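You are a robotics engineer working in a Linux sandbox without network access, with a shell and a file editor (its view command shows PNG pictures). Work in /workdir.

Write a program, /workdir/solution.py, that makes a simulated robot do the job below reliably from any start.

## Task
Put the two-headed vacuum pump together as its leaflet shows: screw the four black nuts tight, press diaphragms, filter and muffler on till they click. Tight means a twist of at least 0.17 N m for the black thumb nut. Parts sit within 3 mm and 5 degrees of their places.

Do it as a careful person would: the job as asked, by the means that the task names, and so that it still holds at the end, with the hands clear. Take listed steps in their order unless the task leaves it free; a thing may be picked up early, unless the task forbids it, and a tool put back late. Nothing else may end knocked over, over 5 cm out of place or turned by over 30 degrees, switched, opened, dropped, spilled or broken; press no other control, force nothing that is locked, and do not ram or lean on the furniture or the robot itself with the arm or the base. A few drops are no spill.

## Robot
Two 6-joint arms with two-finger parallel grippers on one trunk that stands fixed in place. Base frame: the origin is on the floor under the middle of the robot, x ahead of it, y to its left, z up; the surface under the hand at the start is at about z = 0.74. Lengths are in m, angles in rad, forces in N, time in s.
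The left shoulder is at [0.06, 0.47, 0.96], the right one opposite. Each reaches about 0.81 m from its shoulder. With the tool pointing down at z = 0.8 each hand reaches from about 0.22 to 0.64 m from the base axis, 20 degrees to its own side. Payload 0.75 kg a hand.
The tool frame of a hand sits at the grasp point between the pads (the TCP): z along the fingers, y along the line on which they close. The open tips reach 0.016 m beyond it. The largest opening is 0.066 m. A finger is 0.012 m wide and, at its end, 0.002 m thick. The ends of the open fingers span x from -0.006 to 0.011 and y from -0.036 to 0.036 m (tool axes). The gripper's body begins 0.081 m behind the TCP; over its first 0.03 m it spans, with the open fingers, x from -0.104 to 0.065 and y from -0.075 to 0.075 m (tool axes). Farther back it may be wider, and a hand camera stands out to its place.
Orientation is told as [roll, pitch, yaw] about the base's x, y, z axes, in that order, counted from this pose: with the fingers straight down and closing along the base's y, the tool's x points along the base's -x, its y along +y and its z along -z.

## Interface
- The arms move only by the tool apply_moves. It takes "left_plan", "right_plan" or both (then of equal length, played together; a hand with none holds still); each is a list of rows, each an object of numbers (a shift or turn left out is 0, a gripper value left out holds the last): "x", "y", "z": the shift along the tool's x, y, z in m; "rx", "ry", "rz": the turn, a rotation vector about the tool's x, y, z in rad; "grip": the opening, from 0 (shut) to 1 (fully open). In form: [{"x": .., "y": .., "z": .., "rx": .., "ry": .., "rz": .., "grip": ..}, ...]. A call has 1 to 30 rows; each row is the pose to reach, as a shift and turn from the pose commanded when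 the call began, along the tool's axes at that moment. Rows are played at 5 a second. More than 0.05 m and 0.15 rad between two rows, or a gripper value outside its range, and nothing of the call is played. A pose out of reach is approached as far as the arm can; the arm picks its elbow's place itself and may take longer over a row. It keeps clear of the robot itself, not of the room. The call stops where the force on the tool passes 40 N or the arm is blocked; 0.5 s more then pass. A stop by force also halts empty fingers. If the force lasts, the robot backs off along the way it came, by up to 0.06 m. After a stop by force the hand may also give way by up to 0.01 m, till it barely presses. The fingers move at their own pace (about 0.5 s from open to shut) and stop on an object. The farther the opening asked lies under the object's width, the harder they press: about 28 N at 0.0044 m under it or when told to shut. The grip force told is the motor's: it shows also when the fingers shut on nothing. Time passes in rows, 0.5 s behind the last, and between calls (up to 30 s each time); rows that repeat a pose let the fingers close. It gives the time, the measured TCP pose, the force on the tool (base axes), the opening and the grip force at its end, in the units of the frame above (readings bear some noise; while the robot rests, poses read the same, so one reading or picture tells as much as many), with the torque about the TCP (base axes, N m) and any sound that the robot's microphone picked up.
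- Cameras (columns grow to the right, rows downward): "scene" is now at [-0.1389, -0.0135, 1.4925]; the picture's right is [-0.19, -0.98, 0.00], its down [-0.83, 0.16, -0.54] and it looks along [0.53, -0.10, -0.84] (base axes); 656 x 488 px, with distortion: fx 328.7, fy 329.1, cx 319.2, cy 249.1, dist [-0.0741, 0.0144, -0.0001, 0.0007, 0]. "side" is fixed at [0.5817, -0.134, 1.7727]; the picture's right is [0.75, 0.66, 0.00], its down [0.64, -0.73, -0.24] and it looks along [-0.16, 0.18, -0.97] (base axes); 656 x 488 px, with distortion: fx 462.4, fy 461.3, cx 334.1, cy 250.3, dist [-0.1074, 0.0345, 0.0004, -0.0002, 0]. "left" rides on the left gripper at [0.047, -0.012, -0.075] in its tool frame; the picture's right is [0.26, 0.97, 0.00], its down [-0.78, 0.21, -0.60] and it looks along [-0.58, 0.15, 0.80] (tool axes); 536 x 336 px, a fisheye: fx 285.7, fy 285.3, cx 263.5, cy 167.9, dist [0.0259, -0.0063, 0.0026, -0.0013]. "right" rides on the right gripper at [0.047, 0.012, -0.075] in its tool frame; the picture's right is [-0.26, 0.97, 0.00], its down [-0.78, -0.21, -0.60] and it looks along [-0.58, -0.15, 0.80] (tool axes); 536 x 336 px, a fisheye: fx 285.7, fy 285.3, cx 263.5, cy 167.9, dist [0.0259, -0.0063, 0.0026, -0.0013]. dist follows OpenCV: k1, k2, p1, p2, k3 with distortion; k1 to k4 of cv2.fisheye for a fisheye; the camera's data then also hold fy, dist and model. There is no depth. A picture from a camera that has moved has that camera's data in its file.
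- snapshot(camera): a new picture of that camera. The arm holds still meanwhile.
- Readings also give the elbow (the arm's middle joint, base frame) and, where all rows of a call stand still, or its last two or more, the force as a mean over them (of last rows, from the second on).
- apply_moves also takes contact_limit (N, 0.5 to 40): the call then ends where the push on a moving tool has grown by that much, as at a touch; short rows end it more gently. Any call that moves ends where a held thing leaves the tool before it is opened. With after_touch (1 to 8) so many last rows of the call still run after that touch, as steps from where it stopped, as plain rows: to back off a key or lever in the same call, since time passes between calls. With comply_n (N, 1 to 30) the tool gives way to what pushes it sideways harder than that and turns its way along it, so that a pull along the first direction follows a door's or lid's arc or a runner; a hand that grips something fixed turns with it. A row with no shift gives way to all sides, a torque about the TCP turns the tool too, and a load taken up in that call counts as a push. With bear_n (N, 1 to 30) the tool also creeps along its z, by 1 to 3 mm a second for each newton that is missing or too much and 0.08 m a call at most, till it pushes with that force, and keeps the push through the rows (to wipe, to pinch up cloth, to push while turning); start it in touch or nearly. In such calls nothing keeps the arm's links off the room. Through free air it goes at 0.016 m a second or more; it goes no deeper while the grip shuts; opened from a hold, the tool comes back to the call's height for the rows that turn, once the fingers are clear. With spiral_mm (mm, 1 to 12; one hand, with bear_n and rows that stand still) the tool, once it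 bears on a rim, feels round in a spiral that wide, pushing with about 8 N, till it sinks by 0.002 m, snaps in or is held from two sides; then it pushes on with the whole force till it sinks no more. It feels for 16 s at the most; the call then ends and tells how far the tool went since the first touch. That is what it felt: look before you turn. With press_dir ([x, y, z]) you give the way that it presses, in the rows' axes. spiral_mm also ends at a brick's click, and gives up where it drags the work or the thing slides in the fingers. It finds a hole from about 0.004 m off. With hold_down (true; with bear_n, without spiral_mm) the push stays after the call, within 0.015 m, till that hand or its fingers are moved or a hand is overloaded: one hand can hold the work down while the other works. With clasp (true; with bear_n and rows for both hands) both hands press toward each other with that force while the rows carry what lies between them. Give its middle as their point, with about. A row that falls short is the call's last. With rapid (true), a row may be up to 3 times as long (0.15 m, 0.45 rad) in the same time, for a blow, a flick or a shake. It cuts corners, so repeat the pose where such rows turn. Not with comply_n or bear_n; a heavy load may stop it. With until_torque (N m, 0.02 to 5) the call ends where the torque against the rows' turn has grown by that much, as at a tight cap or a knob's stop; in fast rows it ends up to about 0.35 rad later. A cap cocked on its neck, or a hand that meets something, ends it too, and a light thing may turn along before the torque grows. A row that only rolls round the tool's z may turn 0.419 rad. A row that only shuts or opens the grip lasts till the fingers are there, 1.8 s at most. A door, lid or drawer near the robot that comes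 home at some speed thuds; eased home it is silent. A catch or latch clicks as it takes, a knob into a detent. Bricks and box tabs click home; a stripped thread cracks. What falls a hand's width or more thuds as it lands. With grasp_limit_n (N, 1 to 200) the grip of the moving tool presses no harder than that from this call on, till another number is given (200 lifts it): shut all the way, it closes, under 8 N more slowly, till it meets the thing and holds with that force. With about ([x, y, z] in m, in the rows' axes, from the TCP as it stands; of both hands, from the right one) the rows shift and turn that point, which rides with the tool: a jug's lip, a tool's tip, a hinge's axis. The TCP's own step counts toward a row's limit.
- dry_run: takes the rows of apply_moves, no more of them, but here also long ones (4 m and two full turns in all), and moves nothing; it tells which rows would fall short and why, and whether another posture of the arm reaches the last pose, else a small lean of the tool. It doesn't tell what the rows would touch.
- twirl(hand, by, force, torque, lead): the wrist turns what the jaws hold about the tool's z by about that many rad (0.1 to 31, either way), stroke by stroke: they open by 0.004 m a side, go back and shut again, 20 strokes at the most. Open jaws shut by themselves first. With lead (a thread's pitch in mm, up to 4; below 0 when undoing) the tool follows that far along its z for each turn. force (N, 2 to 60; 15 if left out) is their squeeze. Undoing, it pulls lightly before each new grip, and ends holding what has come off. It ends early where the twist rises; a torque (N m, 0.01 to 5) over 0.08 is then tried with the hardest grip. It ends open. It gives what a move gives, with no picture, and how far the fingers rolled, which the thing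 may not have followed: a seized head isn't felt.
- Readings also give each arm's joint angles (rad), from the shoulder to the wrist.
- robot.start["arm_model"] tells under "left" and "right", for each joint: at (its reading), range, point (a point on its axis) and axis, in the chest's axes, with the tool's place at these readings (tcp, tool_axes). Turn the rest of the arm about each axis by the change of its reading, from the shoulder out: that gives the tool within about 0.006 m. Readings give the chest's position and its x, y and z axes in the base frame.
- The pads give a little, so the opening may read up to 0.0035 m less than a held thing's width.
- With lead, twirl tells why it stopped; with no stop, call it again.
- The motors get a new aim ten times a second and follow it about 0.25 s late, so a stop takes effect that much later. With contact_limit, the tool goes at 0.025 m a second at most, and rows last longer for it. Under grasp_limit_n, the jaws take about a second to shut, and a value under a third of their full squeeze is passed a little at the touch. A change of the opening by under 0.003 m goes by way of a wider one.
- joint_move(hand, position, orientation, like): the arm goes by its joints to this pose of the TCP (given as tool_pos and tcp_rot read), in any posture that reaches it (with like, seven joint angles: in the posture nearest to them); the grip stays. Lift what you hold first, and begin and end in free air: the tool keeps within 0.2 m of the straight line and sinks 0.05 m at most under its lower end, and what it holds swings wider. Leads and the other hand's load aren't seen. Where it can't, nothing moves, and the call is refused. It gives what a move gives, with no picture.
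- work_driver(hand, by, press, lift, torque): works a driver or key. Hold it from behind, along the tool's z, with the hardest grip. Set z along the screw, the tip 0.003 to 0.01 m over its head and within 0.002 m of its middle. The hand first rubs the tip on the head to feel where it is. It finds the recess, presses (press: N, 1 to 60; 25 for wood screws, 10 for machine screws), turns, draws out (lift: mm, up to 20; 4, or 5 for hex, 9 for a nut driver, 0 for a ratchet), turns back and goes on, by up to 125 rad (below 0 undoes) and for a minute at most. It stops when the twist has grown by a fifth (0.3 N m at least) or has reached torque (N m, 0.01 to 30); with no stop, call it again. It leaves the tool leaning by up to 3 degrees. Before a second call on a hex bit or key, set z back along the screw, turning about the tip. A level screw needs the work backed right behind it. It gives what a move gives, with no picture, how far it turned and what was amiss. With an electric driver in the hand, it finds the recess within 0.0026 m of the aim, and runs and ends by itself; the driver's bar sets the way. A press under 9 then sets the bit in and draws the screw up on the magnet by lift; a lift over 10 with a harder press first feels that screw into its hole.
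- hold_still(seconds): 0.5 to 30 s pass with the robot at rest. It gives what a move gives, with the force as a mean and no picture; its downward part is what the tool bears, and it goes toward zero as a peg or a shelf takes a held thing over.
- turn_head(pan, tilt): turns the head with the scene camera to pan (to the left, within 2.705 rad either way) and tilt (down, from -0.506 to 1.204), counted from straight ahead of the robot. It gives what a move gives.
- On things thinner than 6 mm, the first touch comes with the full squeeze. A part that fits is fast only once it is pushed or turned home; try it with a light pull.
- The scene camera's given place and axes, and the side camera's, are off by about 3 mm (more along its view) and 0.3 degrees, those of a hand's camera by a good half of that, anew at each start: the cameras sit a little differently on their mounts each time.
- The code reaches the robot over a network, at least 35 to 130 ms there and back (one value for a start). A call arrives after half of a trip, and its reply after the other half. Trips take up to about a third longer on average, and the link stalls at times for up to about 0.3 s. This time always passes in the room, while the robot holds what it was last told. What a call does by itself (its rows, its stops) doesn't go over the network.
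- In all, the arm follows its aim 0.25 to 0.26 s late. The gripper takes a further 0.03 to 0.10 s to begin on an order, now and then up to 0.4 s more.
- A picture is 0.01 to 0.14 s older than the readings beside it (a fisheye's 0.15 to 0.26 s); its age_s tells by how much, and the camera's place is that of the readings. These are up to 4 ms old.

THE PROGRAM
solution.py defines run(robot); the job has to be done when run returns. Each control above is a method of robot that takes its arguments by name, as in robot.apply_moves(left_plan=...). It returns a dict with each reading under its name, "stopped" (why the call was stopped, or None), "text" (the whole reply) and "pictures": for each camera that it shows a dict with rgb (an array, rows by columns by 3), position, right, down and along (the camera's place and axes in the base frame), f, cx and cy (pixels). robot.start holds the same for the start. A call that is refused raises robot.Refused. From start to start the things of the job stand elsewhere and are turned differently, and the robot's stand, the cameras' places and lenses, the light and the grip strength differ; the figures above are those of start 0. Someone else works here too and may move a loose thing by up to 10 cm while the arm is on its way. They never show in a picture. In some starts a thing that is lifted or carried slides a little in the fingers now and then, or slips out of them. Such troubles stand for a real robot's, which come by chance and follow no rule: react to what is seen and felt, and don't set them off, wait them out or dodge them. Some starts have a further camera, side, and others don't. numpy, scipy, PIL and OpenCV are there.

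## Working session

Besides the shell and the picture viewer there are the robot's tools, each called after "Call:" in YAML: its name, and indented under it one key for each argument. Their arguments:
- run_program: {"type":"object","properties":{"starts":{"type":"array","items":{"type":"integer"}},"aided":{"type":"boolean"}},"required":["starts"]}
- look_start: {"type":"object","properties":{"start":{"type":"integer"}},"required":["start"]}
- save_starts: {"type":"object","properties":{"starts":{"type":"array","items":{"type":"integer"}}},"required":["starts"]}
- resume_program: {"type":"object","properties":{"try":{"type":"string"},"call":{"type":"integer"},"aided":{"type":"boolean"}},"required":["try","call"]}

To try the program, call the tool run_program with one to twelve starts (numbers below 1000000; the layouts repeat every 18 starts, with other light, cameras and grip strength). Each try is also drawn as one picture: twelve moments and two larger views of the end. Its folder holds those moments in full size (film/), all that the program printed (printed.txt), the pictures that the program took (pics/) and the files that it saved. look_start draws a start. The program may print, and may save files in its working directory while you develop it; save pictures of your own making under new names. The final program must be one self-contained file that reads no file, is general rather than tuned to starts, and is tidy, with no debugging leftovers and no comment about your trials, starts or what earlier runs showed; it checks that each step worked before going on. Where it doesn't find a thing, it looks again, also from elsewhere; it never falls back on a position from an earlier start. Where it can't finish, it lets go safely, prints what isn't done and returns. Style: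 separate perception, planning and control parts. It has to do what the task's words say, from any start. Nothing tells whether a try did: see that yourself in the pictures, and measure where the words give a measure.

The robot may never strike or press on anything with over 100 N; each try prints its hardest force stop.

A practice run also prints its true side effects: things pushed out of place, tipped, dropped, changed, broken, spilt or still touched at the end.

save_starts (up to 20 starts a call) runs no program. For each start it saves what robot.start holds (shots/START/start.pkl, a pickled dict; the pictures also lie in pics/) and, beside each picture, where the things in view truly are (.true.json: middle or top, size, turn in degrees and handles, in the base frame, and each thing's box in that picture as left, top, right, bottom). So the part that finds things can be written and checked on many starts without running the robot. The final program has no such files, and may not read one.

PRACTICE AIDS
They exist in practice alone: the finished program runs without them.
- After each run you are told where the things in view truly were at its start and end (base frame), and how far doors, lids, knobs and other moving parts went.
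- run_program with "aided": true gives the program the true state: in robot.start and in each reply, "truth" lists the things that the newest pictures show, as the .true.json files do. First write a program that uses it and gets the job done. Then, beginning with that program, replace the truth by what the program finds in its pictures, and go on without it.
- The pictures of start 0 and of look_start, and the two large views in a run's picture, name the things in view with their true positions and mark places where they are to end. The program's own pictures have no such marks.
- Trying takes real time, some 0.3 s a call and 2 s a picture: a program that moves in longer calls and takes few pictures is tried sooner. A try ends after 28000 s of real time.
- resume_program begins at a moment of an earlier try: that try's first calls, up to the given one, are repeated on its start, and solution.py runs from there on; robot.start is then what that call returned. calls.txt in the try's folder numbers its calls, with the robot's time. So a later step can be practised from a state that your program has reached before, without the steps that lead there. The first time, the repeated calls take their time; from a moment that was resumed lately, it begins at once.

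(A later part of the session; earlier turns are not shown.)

```bash
cd /workdir && cat src/e_planning.py
```

```text
# ======================================================================
# Planning
# ======================================================================

JOINTS = [0, 1, 3, 4, 5, 6]
WRIST_TO_TCP = 0.2
EASY_REACH = 0.575
DROOP, HOVER = 13 * MM, 20 * MM
HOOK_HEIGHT, HOOK_PITCH = 6 * MM, 0.12
RELAY_COST, STROKE_COST, HARD = 6.0, 5.0, 19.0
PAD, HEEL = np.array([4.0, 0.0, 14.0]) * MM, np.array([9.0, 0.0, 16.4]) * MM
TILTS = np.radians(np.r_[8:48:4, 48:61:3])


class ArmModel:
    """An arm's kinematics, and a running estimate of how far its tool truly lies from where it is read.

    That offset is taken as linear in errors of the joints, of the tool's mount and of the base, and in sag;
    a last term holds what is left, and fades as the hand moves on.
    """
    LEFTOVER = np.array([0.7 * MM] * 3 + [0.004] * 3)

    def __init__(self, start, side):
        model, chest = start["arm_model"][side], np.array(start["chest position"])
        self.zero, self.limits = np.array(model["at"])[JOINTS], np.array(model["range"])[JOINTS]
        self.points, self.axes = np.array(model["point"])[JOINTS] + chest, unit(np.array(model["axis"])[JOINTS])
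        self.home = Pose(model["tcp"] + chest, orthonormal(np.array(model["tool_axes"]).T))
        self.shoulder = self.points[1]
        sigma = np.r_[[0.04] * 6, [0.03] * 4, [3 * MM] * 3, [0.01] * 3, [8 * MM] * 3, [0.015] * 3, self.LEFTOVER]
        self.errors, self.doubt = np.zeros(len(sigma)), np.diag(sigma ** 2)
        for q in ([0.3, 0.8, 0.8, 0, 1.1, 0], [0.8, 0.5, 1.2, 0, 1.4, 0.7], [0.8, 0.9, 0.7, 0, 1.0, 0]):
            shift = self.terms(*self.forward(np.array(q)))[:3]
            gain = self.doubt @ shift.T @ np.linalg.inv(shift @ self.doubt @ shift.T + np.eye(3) * (12 * MM) ** 2)
            self.doubt -= gain @ shift @ self.doubt

    def forward(self, q):
        """The tool's pose as it would be read, and the Jacobian."""
        R, t, axes, points = np.eye(3), np.zeros(3), np.empty((6, 3)), np.empty((6, 3))
        for i, (axis, point) in enumerate(zip(self.axes, self.points)):
            axes[i], points[i] = R @ axis, R @ point + t
            R = R @ turn(axis * (q[i] - self.zero[i]))
            t = points[i] - R @ point
        pose = Pose(t, R) @ self.home
        return pose, np.vstack([np.cross(axes, pose.p - points).T, axes.T])

    @staticmethod
    def terms(pose, jacobian):
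        sag = jacobian[:, 1:5] * jacobian[2, 1:5] * [1, 1, 4, 4]
        return np.hstack([jacobian, sag, np.kron(np.eye(2), pose.R), np.eye(6), np.eye(6)])

    def offset(self, q):
        """The step from the read pose to the true one, and its covariance."""
        terms = self.terms(*self.forward(q))
        return terms @ self.errors, terms @ self.doubt @ terms.T

    def learn(self, q, offset, spread):
        """Takes over what a picture has told of the offset."""
        terms = self.terms(*self.forward(q))
        before = terms @ self.doubt @ terms.T
        gain = self.doubt @ terms.T @ np.linalg.inv(before)
        self.errors = self.errors + gain @ (offset - terms @ self.errors)
        self.doubt = self.doubt - gain @ (before - spread) @ gain.T

    def fade(self, travel):
        kept = np.r_[np.ones(len(self.errors) - 6), [np.exp(-travel / 0.12)] * 6]
        self.errors = self.errors * kept
        self.doubt = self.doubt * np.outer(kept, kept)
        self.doubt[-6:, -6:] += np.diag((1 - kept[-6:] ** 2) * self.LEFTOVER ** 2 + (0.12 * self.LEFTOVER) ** 2)

    def heading(self, point):
        return np.arctan2(point[1] - self.shoulder[1], point[0] - self.shoulder[0])

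    def stretch(self, pose):
        return np.linalg.norm(pose.p - WRIST_TO_TCP * pose.R[:, 2] - self.shoulder)

    def drawn_in(self, pose):
        """This pose, leant as far as it takes to bring it within reach."""
        excess = max(0.0, self.stretch(pose) - EASY_REACH - 0.008)
        return pose.swung(pose.p, unit(np.cross(pose.R[:, 2], pose.p - self.shoulder)) * excess / WRIST_TO_TCP)

    def spin(self, start, end):
        """How far the hand turns about the upright between two poses, the way round that its wrist can go."""
        a, b = self.solve(start), self.solve(end)
        return 0.0 if a is None or b is None else (b - a)[[0, 5]] @ np.sign(self.axes[[0, 5], 2])

    def solve(self, target, guess=None, true=True):
        """The joint readings that put the tool at this pose (true, or as read), or None."""
        if self.stretch(target) > 0.63:
            return None
        if guess is None:
            swing = (self.heading(target.p) - self.heading(self.home.p)) * self.axes[0, 2]
            guess = [self.zero[0] + swing, 0.7, 1.0, 0.0, 1.1, 0.0]
        q = np.array(guess, float)
        for _ in range(25):
            pose, jacobian = self.forward(q)
            miss = (pose.moved(self.terms(pose, jacobian) @ self.errors) if true else pose).step_to(target)
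            if np.abs(miss).max() < 2e-5:
                q[5] = wrap(q[5])
                return q if np.all((q > self.limits[:, 0]) & (q < self.limits[:, 1])) else None
            step = np.linalg.solve(jacobian.T @ jacobian + 1e-6 * np.eye(6), jacobian.T @ miss)
            q += step * min(1.0, 0.5 / np.abs(step).max())
            q[2] = max(q[2], 0.35)
        return None

    def strain(self, target):
        """A cost for how awkward this pose is to the arm; infinite out of reach."""
        q = self.solve(target)
        if q is None:
            return np.inf
        stretch = self.stretch(self.forward(q)[0])
        excess = np.array([(stretch - EASY_REACH) / 0.01, (0.6 - q[4]) / 0.2, (q[1] - self.limits[1, 1] + 0.08) / 0.03])
        return np.inf if excess.max() > 1.75 else np.sum(np.maximum(excess, 0) ** 2)


def box_points(x, y, z, pitch):
    """Points over the faces of a box (mm)."""
    cells = np.stack(np.meshgrid(*[np.linspace(a, b, int((b - a) / pitch) + 2) for a, b in (x, y, z)]), -1)
    cells = cells.reshape(-1, 3)
    return cells[np.any((cells == cells.min(0)) | (cells == cells.max(0)), 1)] * MM


def hull_points(shape, pitch):
    """Points over the faces of the box round a shape, this many mm apart."""
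    return box_points(*zip(shape.low / MM, shape.high / MM), pitch)


def finger_points():
    slices = []
    for back in np.r_[0:36:3, 36:97:6]:
        x = (max(-23, -1 - 0.34 * back), 9 + 0.25 * back if back < 50 else 28)
        slices.append(box_points(x, (0, min(28, 2.2 + 0.36 * back)), (16.4 - back, 16.4 - back), 4))
    return np.unique(np.vstack(slices), axis=0)


FINGER = finger_points()
HAND_BODY = np.vstack([box_points((-22, 22), (-75, 75), (-106, -81), 8), box_points((44, 66), (-24, 24), (-97, -77), 8),
                       box_points((-48, 22), (-22, 22), (-160, -106), 14),
                       box_points((-104, -60), (-22, 22), (-150, -105), 12),
                       box_points((-30, 30), (-30, 30), (-240, -160), 20)])
ROBOT_BASE = Item(Kind("robot's base", Shape([box((-200, 215), (-700, 700), (0, 845), "black")]), 1, "dark", 0, 0), Pose())


def finger_pair(opening):
    finger = FINGER + [0, opening / 2, 0]
    return np.vstack([finger, finger * [1, -1, 1]])


def gaps(points, obstacles, reach):
    """The least distance of the points from each obstacle that they come within reach of."""
    found = []
    for item in obstacles + [ROBOT_BASE]:
        local = item.place.inv(points)
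        near = np.all((local > item.shape.low - reach) & (local < item.shape.high + reach), 1)
        if near.any():
            found.append(item.shape.distance(local[near]).min())
    return found


def leeway(points, shift, obstacles, reach=0.02):
    """The least distance of the points from the obstacles while they are moved by shift, up to reach."""
    return min(gaps(np.vstack([points + share * shift for share in np.linspace(0, 1, 8)]), obstacles, reach) + [reach])


def crowding(tool, opening, obstacles):
    """A cost for how near the hand comes to other things; infinite where it would touch one."""
    fingers, body = finger_pair(opening), tool(HAND_BODY)
    ends = fingers[:, 2] > 3 * MM
    spare = np.r_[np.array(gaps(tool(fingers[ends]), obstacles, 0.01)) - 0.8 * MM,
                  np.array(gaps(tool(fingers[~ends]), obstacles, 0.01)) - 2.5 * MM,
                  np.array(gaps(body, obstacles, 0.015) + [body[:, 2].min() - TABLE]) - 6 * MM]
    return np.inf if spare.min() < 0 else np.sum((np.maximum(0.0, 6 * MM - spare) / (3 * MM)) ** 2)


def grip_pose(hold, tilt, heading):
    """The tool's pose in the frame of a part that it holds, leaning by tilt and pointing along heading."""
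    R = leaning((0, 0, 0), 0.0, tilt).R
    return level(hold.at, heading) @ Pose([-(R @ PAD)[0], 0, hold.tips - (R @ HEEL)[2]], R)


def backed_off(tool, distance):
    """The pose from which the hand comes to this one: above it and a little behind."""
    return tool.shifted(distance * unit(UP - tool.R[:, 2]))


def lean_cost(tilt, on_drive=False):
    """On the drive a steep lean costs more: the hand's camera then sees little of it."""
    return (tilt / 0.25) ** 2 + on_drive * (max(0.0, tilt - 0.7) / 0.045) ** 2


class Site:
    """A place at which an arm is to take a part up or put it down, with room to lift it by rise."""

    def __init__(self, model, pose, obstacles, rise=0.03):
        self.model, self.pose, self.rise = model, pose, rise
        self.obstacles = [item for item in obstacles if np.linalg.norm(item.place.p - pose.p) < 0.35]
        self.known = {}

    def cost(self, tool, opening):
        """How awkward it is to stand at this pose with the fingers open, and to come and go."""
        lifted = tool.shifted(self.rise * UP)
        if max(self.model.stretch(tool), self.model.stretch(lifted)) > EASY_REACH + 0.04:
            return np.inf
        cost = 0.0
        for term in (lambda: self.model.strain(tool), lambda: crowding(tool, opening, self.obstacles),
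                     lambda: self.model.strain(lifted),
                     lambda: crowding(backed_off(tool, 0.015), opening, self.obstacles)):
            if np.isfinite(cost):
                cost += term()
        return cost

    def options(self, hold, tilt):
        """The cost of each heading (in the part's frame) along which the hand can hold the part here."""
        if (hold, tilt) not in self.known:
            aside = wrap(hold.headings + self.pose.yaw - self.model.heading(self.pose.p))
            costs = {heading: 0.6 * angle ** 2 + self.cost(self.pose @ grip_pose(hold, tilt, heading), hold.opening)
                     for heading, angle in zip(hold.headings, aside) if abs(angle) < 1.4 or len(aside) == 2}
            self.known[hold, tilt] = {heading: cost for heading, cost in costs.items() if np.isfinite(cost)}
        return self.known[hold, tilt]

    def effort(self, hold):
        """The least cost of holding the part here, the lean's included."""
        least = np.inf
        for tilt in TILTS:
            if lean_cost(tilt) < least - 1:
                least = min([least] + [lean_cost(tilt) + cost for cost in self.options(hold, tilt).values()])
        return least


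class Transfer:
    """One carry of a part by one arm: the hold, the tool's pose in the part's frame, and where it is let go."""

    def __init__(self, cost, item, model, hold, grip, goal):
        self.cost, self.item, self.model, self.hold, self.grip = cost, item, model, hold, grip
        self.origin, self.goal = item.place, goal

    @property
    def is_relay(self):
        return self.goal.p[2] < TABLE + 0.01


def cheapest(plans):
    return min(filter(None, plans), key=lambda plan: plan.cost, default=None)


def plan_transfer(item, hold, source, goal):
    """The best way to carry a part from one site to another with this hold, or None."""
    best = None
    sites = sorted((source, goal), key=lambda site: -len(site.known))
    for tilt in TILTS:
        least = lean_cost(tilt, goal.pose.p[2] > TABLE + 0.03) + 8 * (hold is not item.kind.holds[0])
        if best and best.cost < least + 1:
            break
        if all(site.options(hold, tilt) for site in sites):
            for take, take_cost in source.options(hold, tilt).items():
                for give, give_cost in goal.options(hold, tilt).items():
                    cost = least + take_cost + give_cost
                    if (give == take or not item.kind.period) and (not best or cost < best.cost):
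                        best = Transfer(cost, item, source.model, hold, grip_pose(hold, tilt, take),
                                        goal.pose @ level((0, 0, 0), give - take))
    return best


class Sweep(Site):
    """A site from which the held part is drawn along by pull."""

    def __init__(self, model, pose, obstacles, pull):
        super().__init__(model, pose, obstacles, HOVER)
        self.pull = pull

    def cost(self, tool, opening):
        cost = super().cost(tool, opening)
        if np.isinf(cost):
            return cost
        way = [tool.shifted(share * self.pull) for share in (0.3, 0.6, 1.0)]
        return cost + self.model.strain(way[-1]) + max(crowding(each, opening, self.obstacles) for each in way)


class Raking(Transfer):
    """A carry of the link pipe, whose far elbow is set down behind a part as a hook and draws it along by pull."""

    def __init__(self, carry, part, pull):
        super().__init__(carry.cost, carry.item, carry.model, carry.hold, carry.grip, carry.goal)
        self.part, self.pull, self.hook = part, pull, -carry.hold.at


def plan_raking(source, pipe, part, pull, obstacles):
    """The best way for the arm of this site to take the pipe up there and to draw a part along by pull, or None."""
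    back = np.arange(0.01, 0.09, MM)[:, None] * -unit(pull)
    behind = back[np.argmax(part.shape.distance(back @ part.place.R + MM * UP) > 12 * MM)]
    hook, pull = part.place.p + behind + HOOK_HEIGHT * UP, pull + 0.015 * unit(pull)
    others, carries = [other for other in obstacles if other is not part], []
    for hold in BY_ELBOW:
        side = np.sign(hold.at[1])
        for heading in source.model.heading(hook) + np.radians(np.arange(-60, 61, 10)):
            pose = level(hook, heading + side * np.pi / 2) @ Pose(R=turn([side * HOOK_PITCH, 0, 0])) @ Pose(hold.at)
            if leeway(pose(hull_points(pipe.shape, 5)), pull, others) > 3 * MM:
                carries.append(plan_transfer(pipe, hold, source, Sweep(source.model, pose, others, pull)))
    return cheapest(carries) and Raking(cheapest(carries), part, pull)


def likenesses(kind, pose):
    """The poses that are as good as this one to a part of this kind."""
    return [pose, pose @ level((0, 0, 0), np.pi)] if kind.period == np.pi else [pose]


def free_spots(bench, item, models, shunned=None):
    """Poses at which there is room to lay a part down, away from the shunned part; the handiest for these arms first."""
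    size = (item.shape.high - item.shape.low)[:2] / (2 * MM)
    outline = box_points((-size[0] - 12, size[0] + 12), (-size[1] - 12, size[1] + 12), (0, 0), 12)
    places = np.pad(grid((0.15, 0.015), (0.32, 0.02)), ((0, 0), (0, 1))) + [0.46, 0.0, TABLE]
    if shunned:
        places = places[np.linalg.norm(places - shunned.place.p, axis=1) > 0.2]
    far = sum(np.maximum(0, np.linalg.norm((places - model.shoulder)[:, :2], axis=1) - 0.55) ** 2 for model in models)
    handiness = far / 0.04 ** 2 + np.linalg.norm(places - item.place.p, axis=1) / 0.15
    spots = []
    for yaw in (np.radians([0, -25, 25, -50, 50, -75, 75]) if item.kind.period else [0.0]):
        points = places[:, None] + level((0, 0, 0), yaw)(outline)
        room = np.min([other.shape.distance(other.place.inv(points + 5 * MM * UP)).min(1) - 0.03 * (other is bench.drive)
                       for other in bench.others(item)], 0)
        cost = handiness + np.maximum(0, 0.02 - room) / 0.005 + 2 * yaw ** 2
        spots += [(cost[i], level(places[i], yaw)) for i in np.flatnonzero((room > 0) & bench.on_mat(points))]
    return [pose for _, pose in sorted(spots, key=lambda spot: spot[0])]


def elbow_room(drive_pose, place, shoulder):
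    """How far the drive keeps, on average, from the last stretch of a hand's way to a place."""
    lane = place + np.linspace(0, 0.06, 7)[:, None] * unit((shoulder - place) * LEVEL) + 0.02 * UP
    return DRIVE.shape.distance(drive_pose.inv(lane)).mean()


class Errand:
    """The ways in which the arms can bring a loose part to a seat."""

    def __init__(self, bench, item, seat, models):
        self.bench, self.item, self.models, self.obstacles = bench, item, models, bench.others(item)
        self.sources = [Site(model, item.place, self.obstacles) for model in models]
        self.goals = [Site(model, pose, self.obstacles, seat.mouth + HOVER - 6 * MM)
                      for model in models for pose in likenesses(item.kind, bench.drive.pose @ seat.pose)]

    def direct(self):
        return cheapest(plan_transfer(self.item, self.item.kind.holds[0], source, goal)
                        for source in self.sources for goal in self.goals if source.model is goal.model)

    def relay(self, shunned=None):
        """The carry to a spot on the mat from which the part can go on; its cost counts both carries."""
        item, main, relays = self.item, self.item.kind.holds[0], []
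        takers = [(source, hold) for source in self.sources for hold in item.kind.holds if source.effort(hold) < np.inf]
        goals = sorted([goal for goal in self.goals if goal.effort(main) < np.inf], key=lambda goal: goal.effort(main))
        if not takers or not goals:
            return None
        taker = min(takers, key=lambda pair: pair[0].effort(pair[1]))[0]
        for spot in free_spots(self.bench, item, {taker.model, goals[0].model}, shunned)[:80]:
            second = cheapest(plan_transfer(item, main, Site(goal.model, spot, self.obstacles), goal) for goal in goals)
            first = second and cheapest(plan_transfer(item, hold, source, Site(source.model, pose, self.obstacles))
                                        for source, hold in takers for pose in likenesses(item.kind, spot))
            if first:
                first.cost += second.cost + RELAY_COST
                relays.append(first)
            if len(relays) == 5:
                break
        return cheapest(relays)

    def effort(self, obstacles):
        """How hard the part would be to take up among these obstacles."""
        return min(Site(source.model, source.pose, obstacles).effort(hold)
                   for source in self.sources for hold in self.item.kind.holds)

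    def drive_shift(self):
        """Where the drive would leave the most room beside the part, without touching another."""
        drive, place = self.bench.drive, self.item.place.p
        shoulder = min((model.shoulder for model in self.models), key=lambda p: np.linalg.norm(p - place))
        foot = box_points(*zip(drive.shape.low[:2] / MM, drive.shape.high[:2] / MM), (3, 3), 8)
        best, best_worth = drive.pose, -np.inf
        for shift in grid((0.04, 0.005), (0.04, 0.005)):
            pose = self.bench.origin.shifted([*shift, 0])
            if np.hypot(*shift) < 0.041 and shift[0] <= 0:
                room = np.clip(gaps(pose(foot), self.bench.loose(), 0.04) + [0.04], 0, 0.04)
                worth = elbow_room(pose, place, shoulder) + 0.5 * shift[0] - 0.3 * np.sum(0.04 - room)
                if room.min() > 4 * MM and worth > best_worth:
                    best, best_worth = pose, worth
        return best

    def raking(self):
        """The raking that brings a part from beyond the hands' reach to where they have room; or None."""
        bench, item, pulls = self.bench, self.item, []
        pipe = next((other for other in bench.loose([PIPE]) if other is not item), None)
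        points = item.place(hull_points(item.shape, 8))
        for pull in np.pad(grid((0.06, 0.015), (0.14, 0.02)), ((0, 0), (0, 1))) if pipe else ():
            room, place = leeway(points + 0.3 * pull, 0.7 * pull, self.obstacles), item.place.p + pull
            for model in self.models if room > 3 * MM and np.linalg.norm(pull) > 0.03 else ():
                beyond = max(0.0, np.linalg.norm((place - model.shoulder) * LEVEL) - 0.68)
                worth = min(elbow_room(bench.drive.pose, place, model.shoulder), 0.05) - beyond + 0.5 * room
                pulls.append((worth - 0.1 * np.linalg.norm(pull), model, pull))
        sources = {model: Site(model, pipe.place, bench.others(pipe)) for model in self.models if pipe}
        plans = (plan_raking(sources[model], pipe, item, pull, bench.others(pipe))
                 for _, model, pull in sorted(pulls, key=lambda each: -each[0])[:16])
        return next(filter(None, plans), None)

    def shifting(self):
        """The slide of the drive that makes room beside the part, or None."""
        drive, loose, goal = self.bench.drive, self.bench.loose(), self.drive_shift()
        return cheapest(plan_transfer(drive, hold, Site(model, drive.pose, loose), Site(model, goal, loose))
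                        for model in self.models for hold in BY_BLOCK if span(drive.pose, goal) > 8 * MM)

    def clearing(self):
        """The carry of a neighbour, or the slide of the drive, that makes the part easier to take up; or None."""
        bench, drive = self.bench, self.bench.drive
        gains = {other: self.effort([each for each in self.obstacles if each is not other]) for other in bench.loose()
                 if 0 < np.linalg.norm(other.place.p - self.item.place.p) < 0.17}
        gains[drive] = self.effort([each for each in self.obstacles if drive not in each.lineage]
                                   + [Item(DRIVE, self.drive_shift())])
        other = min(gains, key=gains.get)
        if gains[other] >= self.effort(self.obstacles) - RELAY_COST:
            return None
        if other is drive:
            return self.shifting()
        return Errand(bench, other, nearest_seat(bench, other), self.models).relay(self.item)


def nearest_seat(bench, item):
    return min((seat for seat in SEATS if seat.kind is item.kind),
               key=lambda seat: np.linalg.norm(bench.drive.pose(seat.pose.p) - item.place.p))


def plan_fetch(bench, item, seat, models, detour=False):
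    """The next carry that helps a loose part to its seat: there, to a handier spot, or of something in its way."""
    errand = Errand(bench, item, seat, models)
    plan = (detour and errand.relay()) or errand.direct()
    if not plan or plan.cost > 2 * RELAY_COST:
        plan = cheapest([plan, errand.relay()])
    if not plan or (plan.cost > HARD and errand.effort(errand.obstacles) > 0.8 * HARD):
        plan = errand.clearing() or plan
    return plan or errand.raking() or errand.shifting()


def plan_push(bench, item, touch, models):
    """The best way to set the closed fingertips on a spot of a fitted part, or None."""
    sites = [Site(model, level(item.place.p, item.place.yaw), bench.others(item), 0.015) for model in models]
    return cheapest(plan_transfer(item, touch, site, site) for site in sites)


class Strokes:
    """How an arm turns a nut: leaning by tilt, it swings clockwise from the heading first to the heading last."""

    def __init__(self, model, tilt, first, last):
        self.model, self.grip, self.first, self.last = model, grip_pose(NUT.holds[0], tilt, 0.0), first, last
        self.width = first - last
        self.cost = 2.5 * tilt - self.width

    def needed(self, height):
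        """How many strokes surely bring a nut down by this height; each may lose some turn as the pads find its flats."""
        return int(2 * np.pi * height / PITCH / max(self.width - 0.33, self.width / 2)) + 1

    def tool_at(self, nut, heading):
        return level(nut.place.p, heading) @ self.grip


def plan_strokes(bench, nut, seat, models):
    """The widest and most upright strokes with which a hand can turn this nut all the way down, or None."""
    hold, headings, plans = NUT.holds[0], np.radians(np.arange(-72, 73, 4)), []
    for model in models:
        pose = level(bench.drive.pose(seat.pose.p), model.heading(nut.place.p))
        site = Site(model, pose, bench.others(nut), THREAD)
        for tilt in TILTS[:9]:
            tools = [pose @ grip_pose(hold, tilt, heading) for heading in headings]
            easy = np.r_[False, [site.cost(tool, hold.opening) < STROKE_COST for tool in tools], False]
            plans += [Strokes(model, tilt, pose.yaw + headings[high - 1], pose.yaw + headings[low])
                      for low, high in np.flatnonzero(np.diff(easy)).reshape(-1, 2) if high - low > 5]
    return cheapest(plans)


def between(start, end, pitch):
    """Poses along the straight way, this far apart."""
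    step = start.step_to(end)
    return [start.moved(share * step) for share in np.linspace(0, 1, int(span(start, end) / pitch) + 3)[1:-1]]


def plan_route(model, start, end, opening, load, obstacles):
    """The poses by way of which the hand gets from start to end, as low as there is room.

    load is the part that it carries, or None. Room is kept below, since the arm sags and a load may slide.
    """
    points = np.vstack([finger_pair(opening), HAND_BODY])[::2]
    if load:
        points = np.vstack([points, load.pose(hull_points(load.shape, 5))])

    def raised(tool, height):
        rise = max(0.0, height - tool(points)[:, 2].min())
        return model.drawn_in(tool.shifted(rise * UP - 0.25 * rise * unit(tool.R[:, 2] * LEVEL)))

    def room(tool):
        return min(gaps(np.vstack([tool(points), tool(points) - DROOP * UP]), obstacles, 8 * MM) + [8 * MM])

    margin, spin = np.clip(min(room(start), room(end)) - MM, 3 * MM, 6 * MM), model.spin(start, end)
    for height in TABLE + np.arange(0.025 if load else 0.055, 0.17, 0.01):
        way = [raised(start, height), raised(end, height)]
        if abs(spin) > 2.0:
            half = about_z(spin / 2)
            middle = Pose((way[0].p + way[1].p) / 2, orthonormal(half @ way[0].R + half.T @ way[1].R))
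            way.insert(1, raised(middle, height))
        if all(room(tool) > margin for a, b in zip(way, way[1:]) for tool in between(a, b, 8 * MM)):
            break
    return way
```

```bash
cd /workdir && cat src/f_control.py src/g_handling.py
```

```text
# ======================================================================
# Control
# ======================================================================

FULL_OPENING = 0.066
ROW_TIME = 0.2
STIFFNESS = np.array([90.0, 170.0, 350.0, 20.0, 50.0, 15.0])


def eased(rows):
    """Shares of a move, row by row, with a soft start and end."""
    s = np.arange(1, rows + 1) / rows
    return s * s * (3 - 2 * s)


class Arm:
    """Moves one arm. Its joints stick and sag, so each is told to go farther by the lag that it shows."""

    def __init__(self, robot, side):
        self.robot, self.side = robot, side
        self.model = ArmModel(robot.start, side)
        self.tool, self.reading = Body(Pose()), None
        self.trim, self.push, self.burden, self.sounds = np.zeros((2, 6)), np.zeros(6), 0.0, ""
        self.take_in(robot.start)
        self.first_picture, self.camera = robot.start["pictures"][side], None
        self.mount = self.reading.inv @ camera_pose(self.first_picture)
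        self.order, self.adrift = self.q + self.lag(self.q).mean(0), True

    def take_in(self, reply):
        """Updates what is known of the arm from a reply."""
        value = {name: reply[f"{self.side}_{name}"] for name in
                 ("tool_pos", "tcp_rot", "joint angles", "grip_width", "grip_force", "force", "wrist_torque")}
        reading = Pose(value["tool_pos"], Rotation.from_euler("xyz", value["tcp_rot"]).as_matrix() @ TOOL_DOWN)
        q = np.array(value["joint angles"])[JOINTS]
        pose, jacobian = self.model.forward(q)
        weight = np.array([3.0] * 3 + [1e-3] * 3) / np.array([1e-3] * 3 + [1e-3] * 3)
        slope = jacobian * weight[:, None]
        self.q = q + np.linalg.solve(slope.T @ slope + np.eye(6), slope.T @ (pose.step_to(reading) * weight))
        if self.reading is not None:
            self.model.fade(span(self.reading, reading))
        self.reading, self.opening, self.stopped = reading, value["grip_width"], reply.get("stopped")
        self.sounds += "".join(line for line in reply.get("text", "").splitlines() if line.startswith("heard"))
        self.wrench, self.squeeze = np.r_[value["force"], value["wrist_torque"]], value["grip_force"]
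        self.tool.pose = reading.moved(self.model.offset(self.q)[0])

    def lag(self, q):
        """By how much the order leads each joint as it turns down (first row) and up (second row)."""
        rise = self.model.forward(q)[1][2]
        lever, sag = abs(rise[1]), rise * self.burden / STIFFNESS
        return self.trim + sag + 1e-3 * np.array([[-2.0, -17 - 54 * lever, -14.0, -2.0, -3.0, -2.0],
                                                  [2.3, 5 - 17 * lever, -1.0, 2.5, 2.0, 2.0]])

    def play(self, orders, opening=None, **options):
        """Sends joint orders as tool moves, with one opening for all or one for each. Returns whether all were played."""
        rows, grips = [self.order], [None]
        longest = 3.0 if options.get("rapid") else 1.0
        for order, grip in zip(orders, np.broadcast_to(opening, len(orders))):
            step = self.model.forward(rows[-1])[0].step_to(self.model.forward(order)[0])
            count = int(max(np.linalg.norm(step[:3]) / 0.045, np.linalg.norm(step[3:]) / 0.13) / longest) + 1
            rows += list(np.linspace(rows[-1], order, count + 1)[1:])
            grips += [grip] * count
        poses = [self.model.forward(q)[0] for q in rows]
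        for first in range(0, len(rows) - 1, 30):
            plan = []
            for pose, grip in zip(poses[first + 1:first + 31], grips[first + 1:]):
                local = poses[first].inv @ pose
                plan.append(dict(zip(("x", "y", "z", "rx", "ry", "rz"), np.r_[local.p, turn_vector(local.R)].tolist())))
                if grip is not None:
                    plan[-1]["grip"] = float(np.clip(grip / FULL_OPENING, 0, 1))
            self.take_in(self.robot.apply_moves(**{self.side + "_plan": plan}, **options))
            self.order = rows[first + len(plan)]
            if self.stopped:
                self.order, self.push, self.adrift = self.q + np.clip(0, *self.lag(self.q)), np.zeros(6), True
                return False
        return True

    def follow(self, path, free=True, lead_in=0, rest=0, push=None, **options):
        """Takes the joints along a path of readings; with push, they are told to go farther by so much."""
        low, high = self.lag(self.q)
        share = np.clip((self.order - self.push - self.q - low) / (high - low), 0, 1)
        orders, before = [], self.q
        if lead_in:
            share = np.clip(share + (path[len(path) // 3] - before) / 0.7e-3, 0, 1)
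            orders = [before + low + share * (high - low) + self.push] * lead_in
        if np.ndim(push) < 2:
            push = np.linspace(self.push, np.zeros(6) if push is None else push, len(path) + 1)[1:]
        for q, self.push in zip(path, push):
            share = np.clip(share + (q - before) / 0.7e-3, 0, 1)
            low, high = self.lag(q)
            orders.append(q + low + share * (high - low) + self.push)
            before = q
        done = self.play(orders + orders[-1:] * rest, **options)
        if done and free and not self.adrift:
            self.trim += 0.15 * np.clip(path[-1] - self.q, -0.005, 0.005) * np.array([share == 0, share == 1])
        return done

    def joints_for(self, pose, near=None):
        q = self.model.solve(pose, self.q if near is None else near)
        if q is None:
            raise Trouble("a pose is out of reach")
        return q

    def glide(self, target, speed=0.08, **options):
        """Moves the tool along a straight line to a true pose."""
        start, goal = self.model.forward(self.q)[0], self.joints_for(target)
        step = start.step_to(self.model.forward(goal)[0])
        path = [self.q]
        for s in eased(int(span(self.tool.pose, target) / (speed * ROW_TIME)) + 1):
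            q = self.model.solve(start.moved(s * step), path[-1], true=False)
            path.append(self.q + s * (goal - self.q) if q is None else q)
        return self.follow(path[1:], **options)

    def trace(self, poses, **options):
        """Moves the tool through these true poses, one a row."""
        path = [self.q]
        for pose in poses:
            path.append(self.joints_for(pose, path[-1]))
        return self.follow(path[1:], **options)

    def swing(self, target, **options):
        """Moves by the joints, through free air."""
        goal = self.joints_for(target)
        rows = max(np.linalg.norm(target.p - self.tool.pose.p) / 0.028, np.abs(goal - self.q).max() / 0.1)
        done = self.follow([self.q + s * (goal - self.q) for s in eased(int(rows) + 2)], free=False, **options)
        if self.adrift:
            self.anchor(goal)
        return done

    def anchor(self, q):
        """Gives the arm an absolute order, so that it is known again what the next rows start from."""
        order, self.adrift = q + self.lag(q).mean(0), True
        pose = self.model.forward(order)[0]
        angles = Rotation.from_matrix(pose.R @ TOOL_DOWN).as_euler("xyz")
        try:
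            self.take_in(self.robot.joint_move(hand=self.side, position=pose.p.tolist(), orientation=angles.tolist(),
                                               like=np.insert(order, 2, 0.0).tolist()))
        except self.robot.Refused:
            return
        self.order, self.push, self.adrift = order, np.zeros(6), False

    def fly(self, target, speed, **options):
        """Glides through free air. A hand that ends far off has lost track of its orders, and is anchored anew."""
        done = self.glide(target, speed, **options)
        if done and (self.adrift or np.linalg.norm(self.tool.pose.p - target.p) > 7 * MM):
            self.anchor(self.joints_for(target))
        return done

    def jacobian(self, focus):
        """How the tool shifts at the point focus (in its own frame), and how it turns, with each joint."""
        jacobian = self.model.forward(self.q)[1]
        jacobian[:3] += np.cross(jacobian[3:].T, self.tool.pose.R @ focus).T
        return jacobian

    def miss(self, target, focus):
        """The step that would bring the tool to the target, taken at the point focus (in the tool's frame)."""
        return np.r_[target(focus) - self.tool.pose(focus), self.tool.pose.step_to(target)[3:]]

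    def settle(self, target, tolerance, focus=PAD, tries=3):
        """Corrects the pose in small steps, by the light joints where they can do it."""
        for _ in range(tries):
            miss = self.miss(target, focus)
            if np.all(np.abs(miss) < tolerance):
                return True
            slope = self.jacobian(focus) / tolerance[:, None]
            for free in ([0, 3, 4, 5], [0, 1, 3, 4, 5], range(6)):
                step = np.zeros(6)
                step[free] = np.linalg.solve(slope[:, free].T @ slope[:, free] + np.eye(len(free)) / 0.03 ** 2,
                                             slope[:, free].T @ (miss / tolerance))
                if np.abs(miss / tolerance - slope @ step).max() < 0.6:
                    break
            if not self.follow([self.q + step], rest=1):
                break
        return bool(np.all(np.abs(self.miss(target, focus)) < tolerance))

    def yielding(self, force):
        """How much farther the joints must be told to go for the fingertips to press with this force."""
        return self.jacobian(PAD)[:3].T @ force / STIFFNESS

    def press(self, force, rows=3):
        """Bears down with this force where the tool stands."""
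        self.follow([self.q] * rows, free=False, rest=1, push=self.yielding(-force * UP))

    def feel_round(self, focus, centre, reach):
        """Keeps the push and rubs the point focus to and fro over a level patch round centre, by the lighter joints."""
        outward = level((0, 0, 0), self.model.heading(self.tool.pose.p))
        rows = np.arange(1, 29)
        along = np.sin(rows * np.pi / 2) * np.minimum(1, np.minimum(rows, 29 - rows) / 3)
        across = 1.5 * np.sin(rows * np.pi / 14)
        light = np.linalg.pinv(self.jacobian(focus)[:3] * [1, 0, 1, 0.5, 1, 0]) * np.array([[1, 0, 1, 0.5, 1, 0]]).T
        patch = outward(reach * np.column_stack([along, across, 0 * rows])) + (centre - self.tool.pose(focus)) * LEVEL
        self.follow(self.q + patch @ light.T, free=False, rest=1, push=self.push)

    @property
    def clicked(self):
        """Whether a catch was heard to take, and not to let go since."""
        return self.sounds.rfind("snap") > self.sounds.rfind("pop")

    @property
    def twist(self):
        """The torque that the hand bears about the upright, the joints' friction included."""
        return self.wrench[5]

    @property
    def empty(self):
        """Whether fingers that were told to shut have lost what they held."""
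        return self.opening < 4 * MM or "left the tool" in (self.stopped or "")

    def grip(self, opening, **options):
        self.play([self.order], opening, **options)

    def view(self):
        """A new picture from the hand. The first one, taken with open fingers, also tells how the camera sits."""
        picture = self.robot.snapshot(camera=self.side)["pictures"][self.side]
        if self.camera is None:
            self.mount = find_mount([self.first_picture, picture], self.mount, self.opening)
            self.camera = Camera(picture, self.mount, self.tool)
        return View(picture, self.camera, finger_mask(Lens(picture), self.mount, self.opening, picture["rgb"].shape[:2], 4))

    def slack(self):
        return np.linalg.cholesky(self.model.offset(self.q)[1])

    def learn(self):
        """Keeps what the last fit has told of the tool's true pose."""
        self.model.learn(self.q, self.reading.step_to(self.tool.pose), self.tool.spread)


POISED = np.array([2 * MM, 2 * MM, 4 * MM, 0.04, 0.04, 0.04])
ROUGH = np.array([1.5 * MM, 1.5 * MM, 1.5 * MM, 0.03, 0.03, 0.03])
CENTRED = np.array([0.7 * MM, 0.7 * MM, 1.5 * MM, 0.03, 0.03, 0.03])
FINE = np.array([0.6 * MM, 0.6 * MM, 2.0 * MM, 0.025, 0.025, 0.01])
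HEAD_PLAY = np.array([10 * MM] * 3 + [0.015] * 3)
SLIDES = np.outer([0, -3, -6, -9, -12, -16, 3], np.eye(6)[2]) * MM
LIFTS = np.outer([0, 3, 6, 10, 15, 20], np.eye(6)[2]) * MM
NUDGES = np.vstack([np.outer([0, 4, -4, 9, -9, 15, -15], np.eye(6)[0]), np.outer([4, -4, 8, -8], np.eye(6)[1])]) * MM


class Handler:
    """Looks, gets about, and takes parts up and puts them down, with one arm at a time."""

    def __init__(self, robot):
        self.robot, self.bench = robot, Bench()
        self.arms = [Arm(robot, side) for side in ("left", "right")]
        self.models = [arm.model for arm in self.arms]
        self.busy, self.scene = None, None

    def look(self, arm, searches=NARROW, sweep=0.0, at=None):
        """Takes a picture from the hand and updates all that it shows; the part at is sought more widely."""
        view = arm.view()
        if sweep:
            sweep_aim(view, self.bench.items, arm.tool, sweep)
        self.bench.track(view, arm.tool, arm.slack(), searches)
        arm.learn()
        if self.bench.astray:
            self.bench.seek_drive(view, 0.03, 0.15)
        if at and at.support < 0.7:
            nudges = NUDGES @ np.kron(np.eye(2), at.place.R.T)
            refit(view, self.bench.items, at, SLIDES if at.parent is arm.tool else LIFTS if at.parent else nudges)
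        self.bench.review(view)
        return view

    def overlook(self):
        """Looks over the whole bench from the head, with both arms out of the way."""
        self.use(None)
        picture = self.robot.snapshot(camera="scene")["pictures"]["scene"]
        self.scene = self.scene or Camera(picture, camera_pose(picture))
        view = View(picture, self.scene)
        if self.bench.drive:
            self.bench.track(view, self.scene, np.diag(HEAD_PLAY), NARROW)
            if self.bench.astray:
                self.bench.seek_drive(view, 0.1, 0.4)
        self.bench.review(view)
        self.bench.map_ground(view)

    def get_ready(self):
        for arm in self.arms:
            self.park(arm)
        for pan, tilt in ((0.0, 0.85), (0.2, 0.95), (-0.2, 0.75)):
            self.robot.turn_head(pan=pan, tilt=tilt)
            self.robot.hold_still(seconds=0.5)
            self.scene = None
            self.overlook()
            if self.bench.drive:
                break
        else:
            raise Trouble("the pump drive is not to be seen")
        for arm in reversed(self.arms):
            self.calibrate(arm)

    def calibrate(self, arm):
        """Looks at the drive from three sides, which tells how far the hand lies from where it is read."""
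        self.use(arm)
        centre = self.bench.drive.pose.p
        for back, height, swing, tilt, sweep in ((0.17, 0.2, 0.0, 0.1, 0.12), (0.11, 0.16, -0.5, 0.4, 0.04),
                                                 (0.11, 0.16, 0.5, 0.4, 0.04)):
            heading = arm.model.heading(centre) + swing
            self.travel(arm, leaning(level(centre, heading)([-back, 0, height]), heading, tilt))
            self.look(arm, WIDE, sweep)

    def find(self, kind):
        """The loose parts of this kind; where none is known, looks again from the head and from both hands."""
        if not self.bench.loose([kind]):
            self.overlook()
        for arm, side in zip(self.arms, (1, -1)):
            for x, y, heading, tilt in ((0.45, 0.2, -0.3, 0.1), (0.3, 0.12, -0.5, -0.1), (0.5, 0.18, -1.0, 0.5)):
                if not self.bench.loose([kind]):
                    self.use(arm)
                    self.travel(arm, leaning([x, side * y, TABLE + 0.2], side * heading, tilt))
                    self.look(arm, WIDE)
        return self.bench.loose([kind])

    def load(self, arm):
        return next((item for item in self.bench.items if item.parent is arm.tool), None)

    def travel(self, arm, target, opening=None):
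        """Up, across and down to a pose."""
        load = self.load(arm)
        first, *way = plan_route(arm.model, arm.tool.pose, target, max(arm.opening, opening or 0), load,
                                 self.bench.others(load))
        direct = span(way[-1], target) <= 3 * MM
        clear = span(arm.tool.pose, first) <= 3 * MM or arm.fly(first, 0.12, free=False)
        for pose in way:
            clear = clear and arm.fly(pose, 0.14, free=False, opening=opening, rest=int(direct))
        if not (clear and (direct or arm.fly(target, 0.1, rest=1))):
            self.check_grip(arm)
            raise Trouble("the hand was stopped on its way")

    def park(self, arm):
        if arm.tool.pose.p[2] < TABLE + 0.16:
            arm.glide(backed_off(arm.tool.pose, TABLE + 0.17 - arm.tool.pose.p[2]), 0.12, free=False)
        arm.swing(Pose([0.3, np.sign(arm.model.shoulder[1]) * 0.34, TABLE + 0.26], TOOL_DOWN), opening=FULL_OPENING)

    def use(self, arm):
        """Makes way for this arm, or for none."""
        if self.busy not in (arm, None):
            self.park(self.busy)
        self.busy = arm

    def arm_for(self, plan):
        self.use(self.arms[self.models.index(plan.model)])
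        return self.busy

    def check_place(self, arm, item, expected, searches=NARROW):
        self.look(arm, searches, at=item)
        if item in self.bench.loose() and item.edges > 20 and item.support < 0.35:
            self.bench.items.remove(item)
        if item not in self.bench.items or span(expected, item.place) > 0.02:
            raise Trouble(f"the {item.kind.name} is no longer where it was")

    def close_in(self, arm, item, grip, opening):
        """Brings the open fingers round a part."""
        expected = item.place
        self.travel(arm, backed_off(expected @ grip, 0.04), opening)
        self.check_place(arm, item, expected, WIDE)
        arm.glide(backed_off(item.place @ grip, 0.014), 0.05, rest=1)
        self.check_place(arm, item, expected)
        arm.settle(backed_off(item.place @ grip, 0.014), POISED, tries=2)
        arm.glide((item.place @ grip).shifted(2 * MM * UP), 0.04, lead_in=1)
        arm.settle(item.place @ grip, ROUGH)
        self.check_place(arm, item, expected)
        arm.settle(item.place @ grip, CENTRED, tries=2)

    def take(self, arm, plan):
        item = plan.item
        self.close_in(arm, item, plan.grip, plan.hold.opening)
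        arm.grip(0.0)
        if abs(arm.opening + MM - plan.hold.width) > 3.5 * MM:
            raise Trouble(f"the fingers did not close on the {item.kind.name}")
        item.attach(arm.tool, HELD)
        arm.burden = item.kind.weight
        item.pose = item.pose.shifted([0, -item.pose(plan.hold.at)[1], 0])

    def check_grip(self, arm):
        load = self.load(arm)
        if load and arm.empty:
            self.bench.items.remove(load)
            arm.burden = 0.0
            raise Trouble(f"the {load.kind.name} slipped out of the fingers")

    def check_load(self, arm, plan, searches=NARROW):
        self.check_grip(arm)
        self.look(arm, searches, at=plan.item)

    def let_go(self, arm, plan, parent, play, push=0.0):
        arm.burden = 0.0
        arm.press(push, 2)
        arm.grip(plan.hold.opening)
        plan.item.attach(parent, play)

    def back_off(self, arm, item):
        arm.glide(backed_off(arm.tool.pose, 0.04), 0.07, free=False, lead_in=1, rest=1)
        return self.look(arm, at=item)

    def lay_down(self, arm, plan, goal):
        item = plan.item
        self.travel(arm, goal.shifted(0.015 * UP) @ item.pose.inv)
        self.check_load(arm, plan, WIDE)
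        arm.glide(goal.shifted(-2 * MM * UP) @ item.pose.inv, 0.04, free=False, lead_in=1, rest=1)
        self.let_go(arm, plan, None, LYING)
        item.pose = level([*item.pose.p[:2], TABLE], item.pose.yaw)
        self.back_off(arm, item)

    def rake(self, arm, plan):
        """Draws a part along with the far elbow of the held pipe, and lays the pipe back."""
        pipe, part, expected = plan.item, plan.part, plan.part.place

        def tool_at(shift):
            return plan.goal.shifted(part.place.p - expected.p + shift) @ pipe.pose.inv

        self.travel(arm, tool_at(HOVER * UP))
        self.check_load(arm, plan)
        self.check_place(arm, part, expected, WIDE)
        arm.settle(tool_at(HOVER * UP), POISED, pipe.pose(plan.hook))
        arm.glide(tool_at(0.0), 0.03, lead_in=1)
        arm.settle(tool_at(0.0), ROUGH, pipe.pose(plan.hook))
        end = tool_at(plan.pull)
        self.bench.items.remove(part)
        arm.glide(end, 0.03, free=False, lead_in=1)
        arm.glide(end.shifted(0.03 * UP - 0.005 * unit(plan.pull)), 0.05, lead_in=1, rest=1)
        self.check_load(arm, plan)
        self.lay_down(arm, plan, plan.origin)

    def shift_drive(self, arm, plan):
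        """Slides the drive over the mat."""
        drive = plan.item
        self.take(arm, plan)
        for _ in range(3):
            left = (plan.goal.p - drive.place.p) * LEVEL
            if np.linalg.norm(left) > 4 * MM:
                arm.glide(arm.tool.pose.shifted(left), 0.03, free=False, lead_in=1, rest=1,
                          push=arm.yielding(8 * unit(left)))
        self.let_go(arm, plan, None, GUESSED)
        drive.pose = level([*drive.pose.p[:2], TABLE], drive.pose.yaw)
        self.back_off(arm, drive)
        drive.play = STANDING

    def free_hand(self, plan):
        """After a step that failed: puts back what the hand holds, and draws it away."""
        arm = self.busy
        for _ in range(3):
            try:
                if self.load(arm):
                    return self.lay_down(arm, plan, plan.origin)
                arm.grip(max(arm.opening, plan.hold.opening))
                return self.back_off(arm, None)
            except Trouble as trouble:
                print(f"While letting go: {trouble}.")
        raise Trouble("the hand cannot be freed")
```

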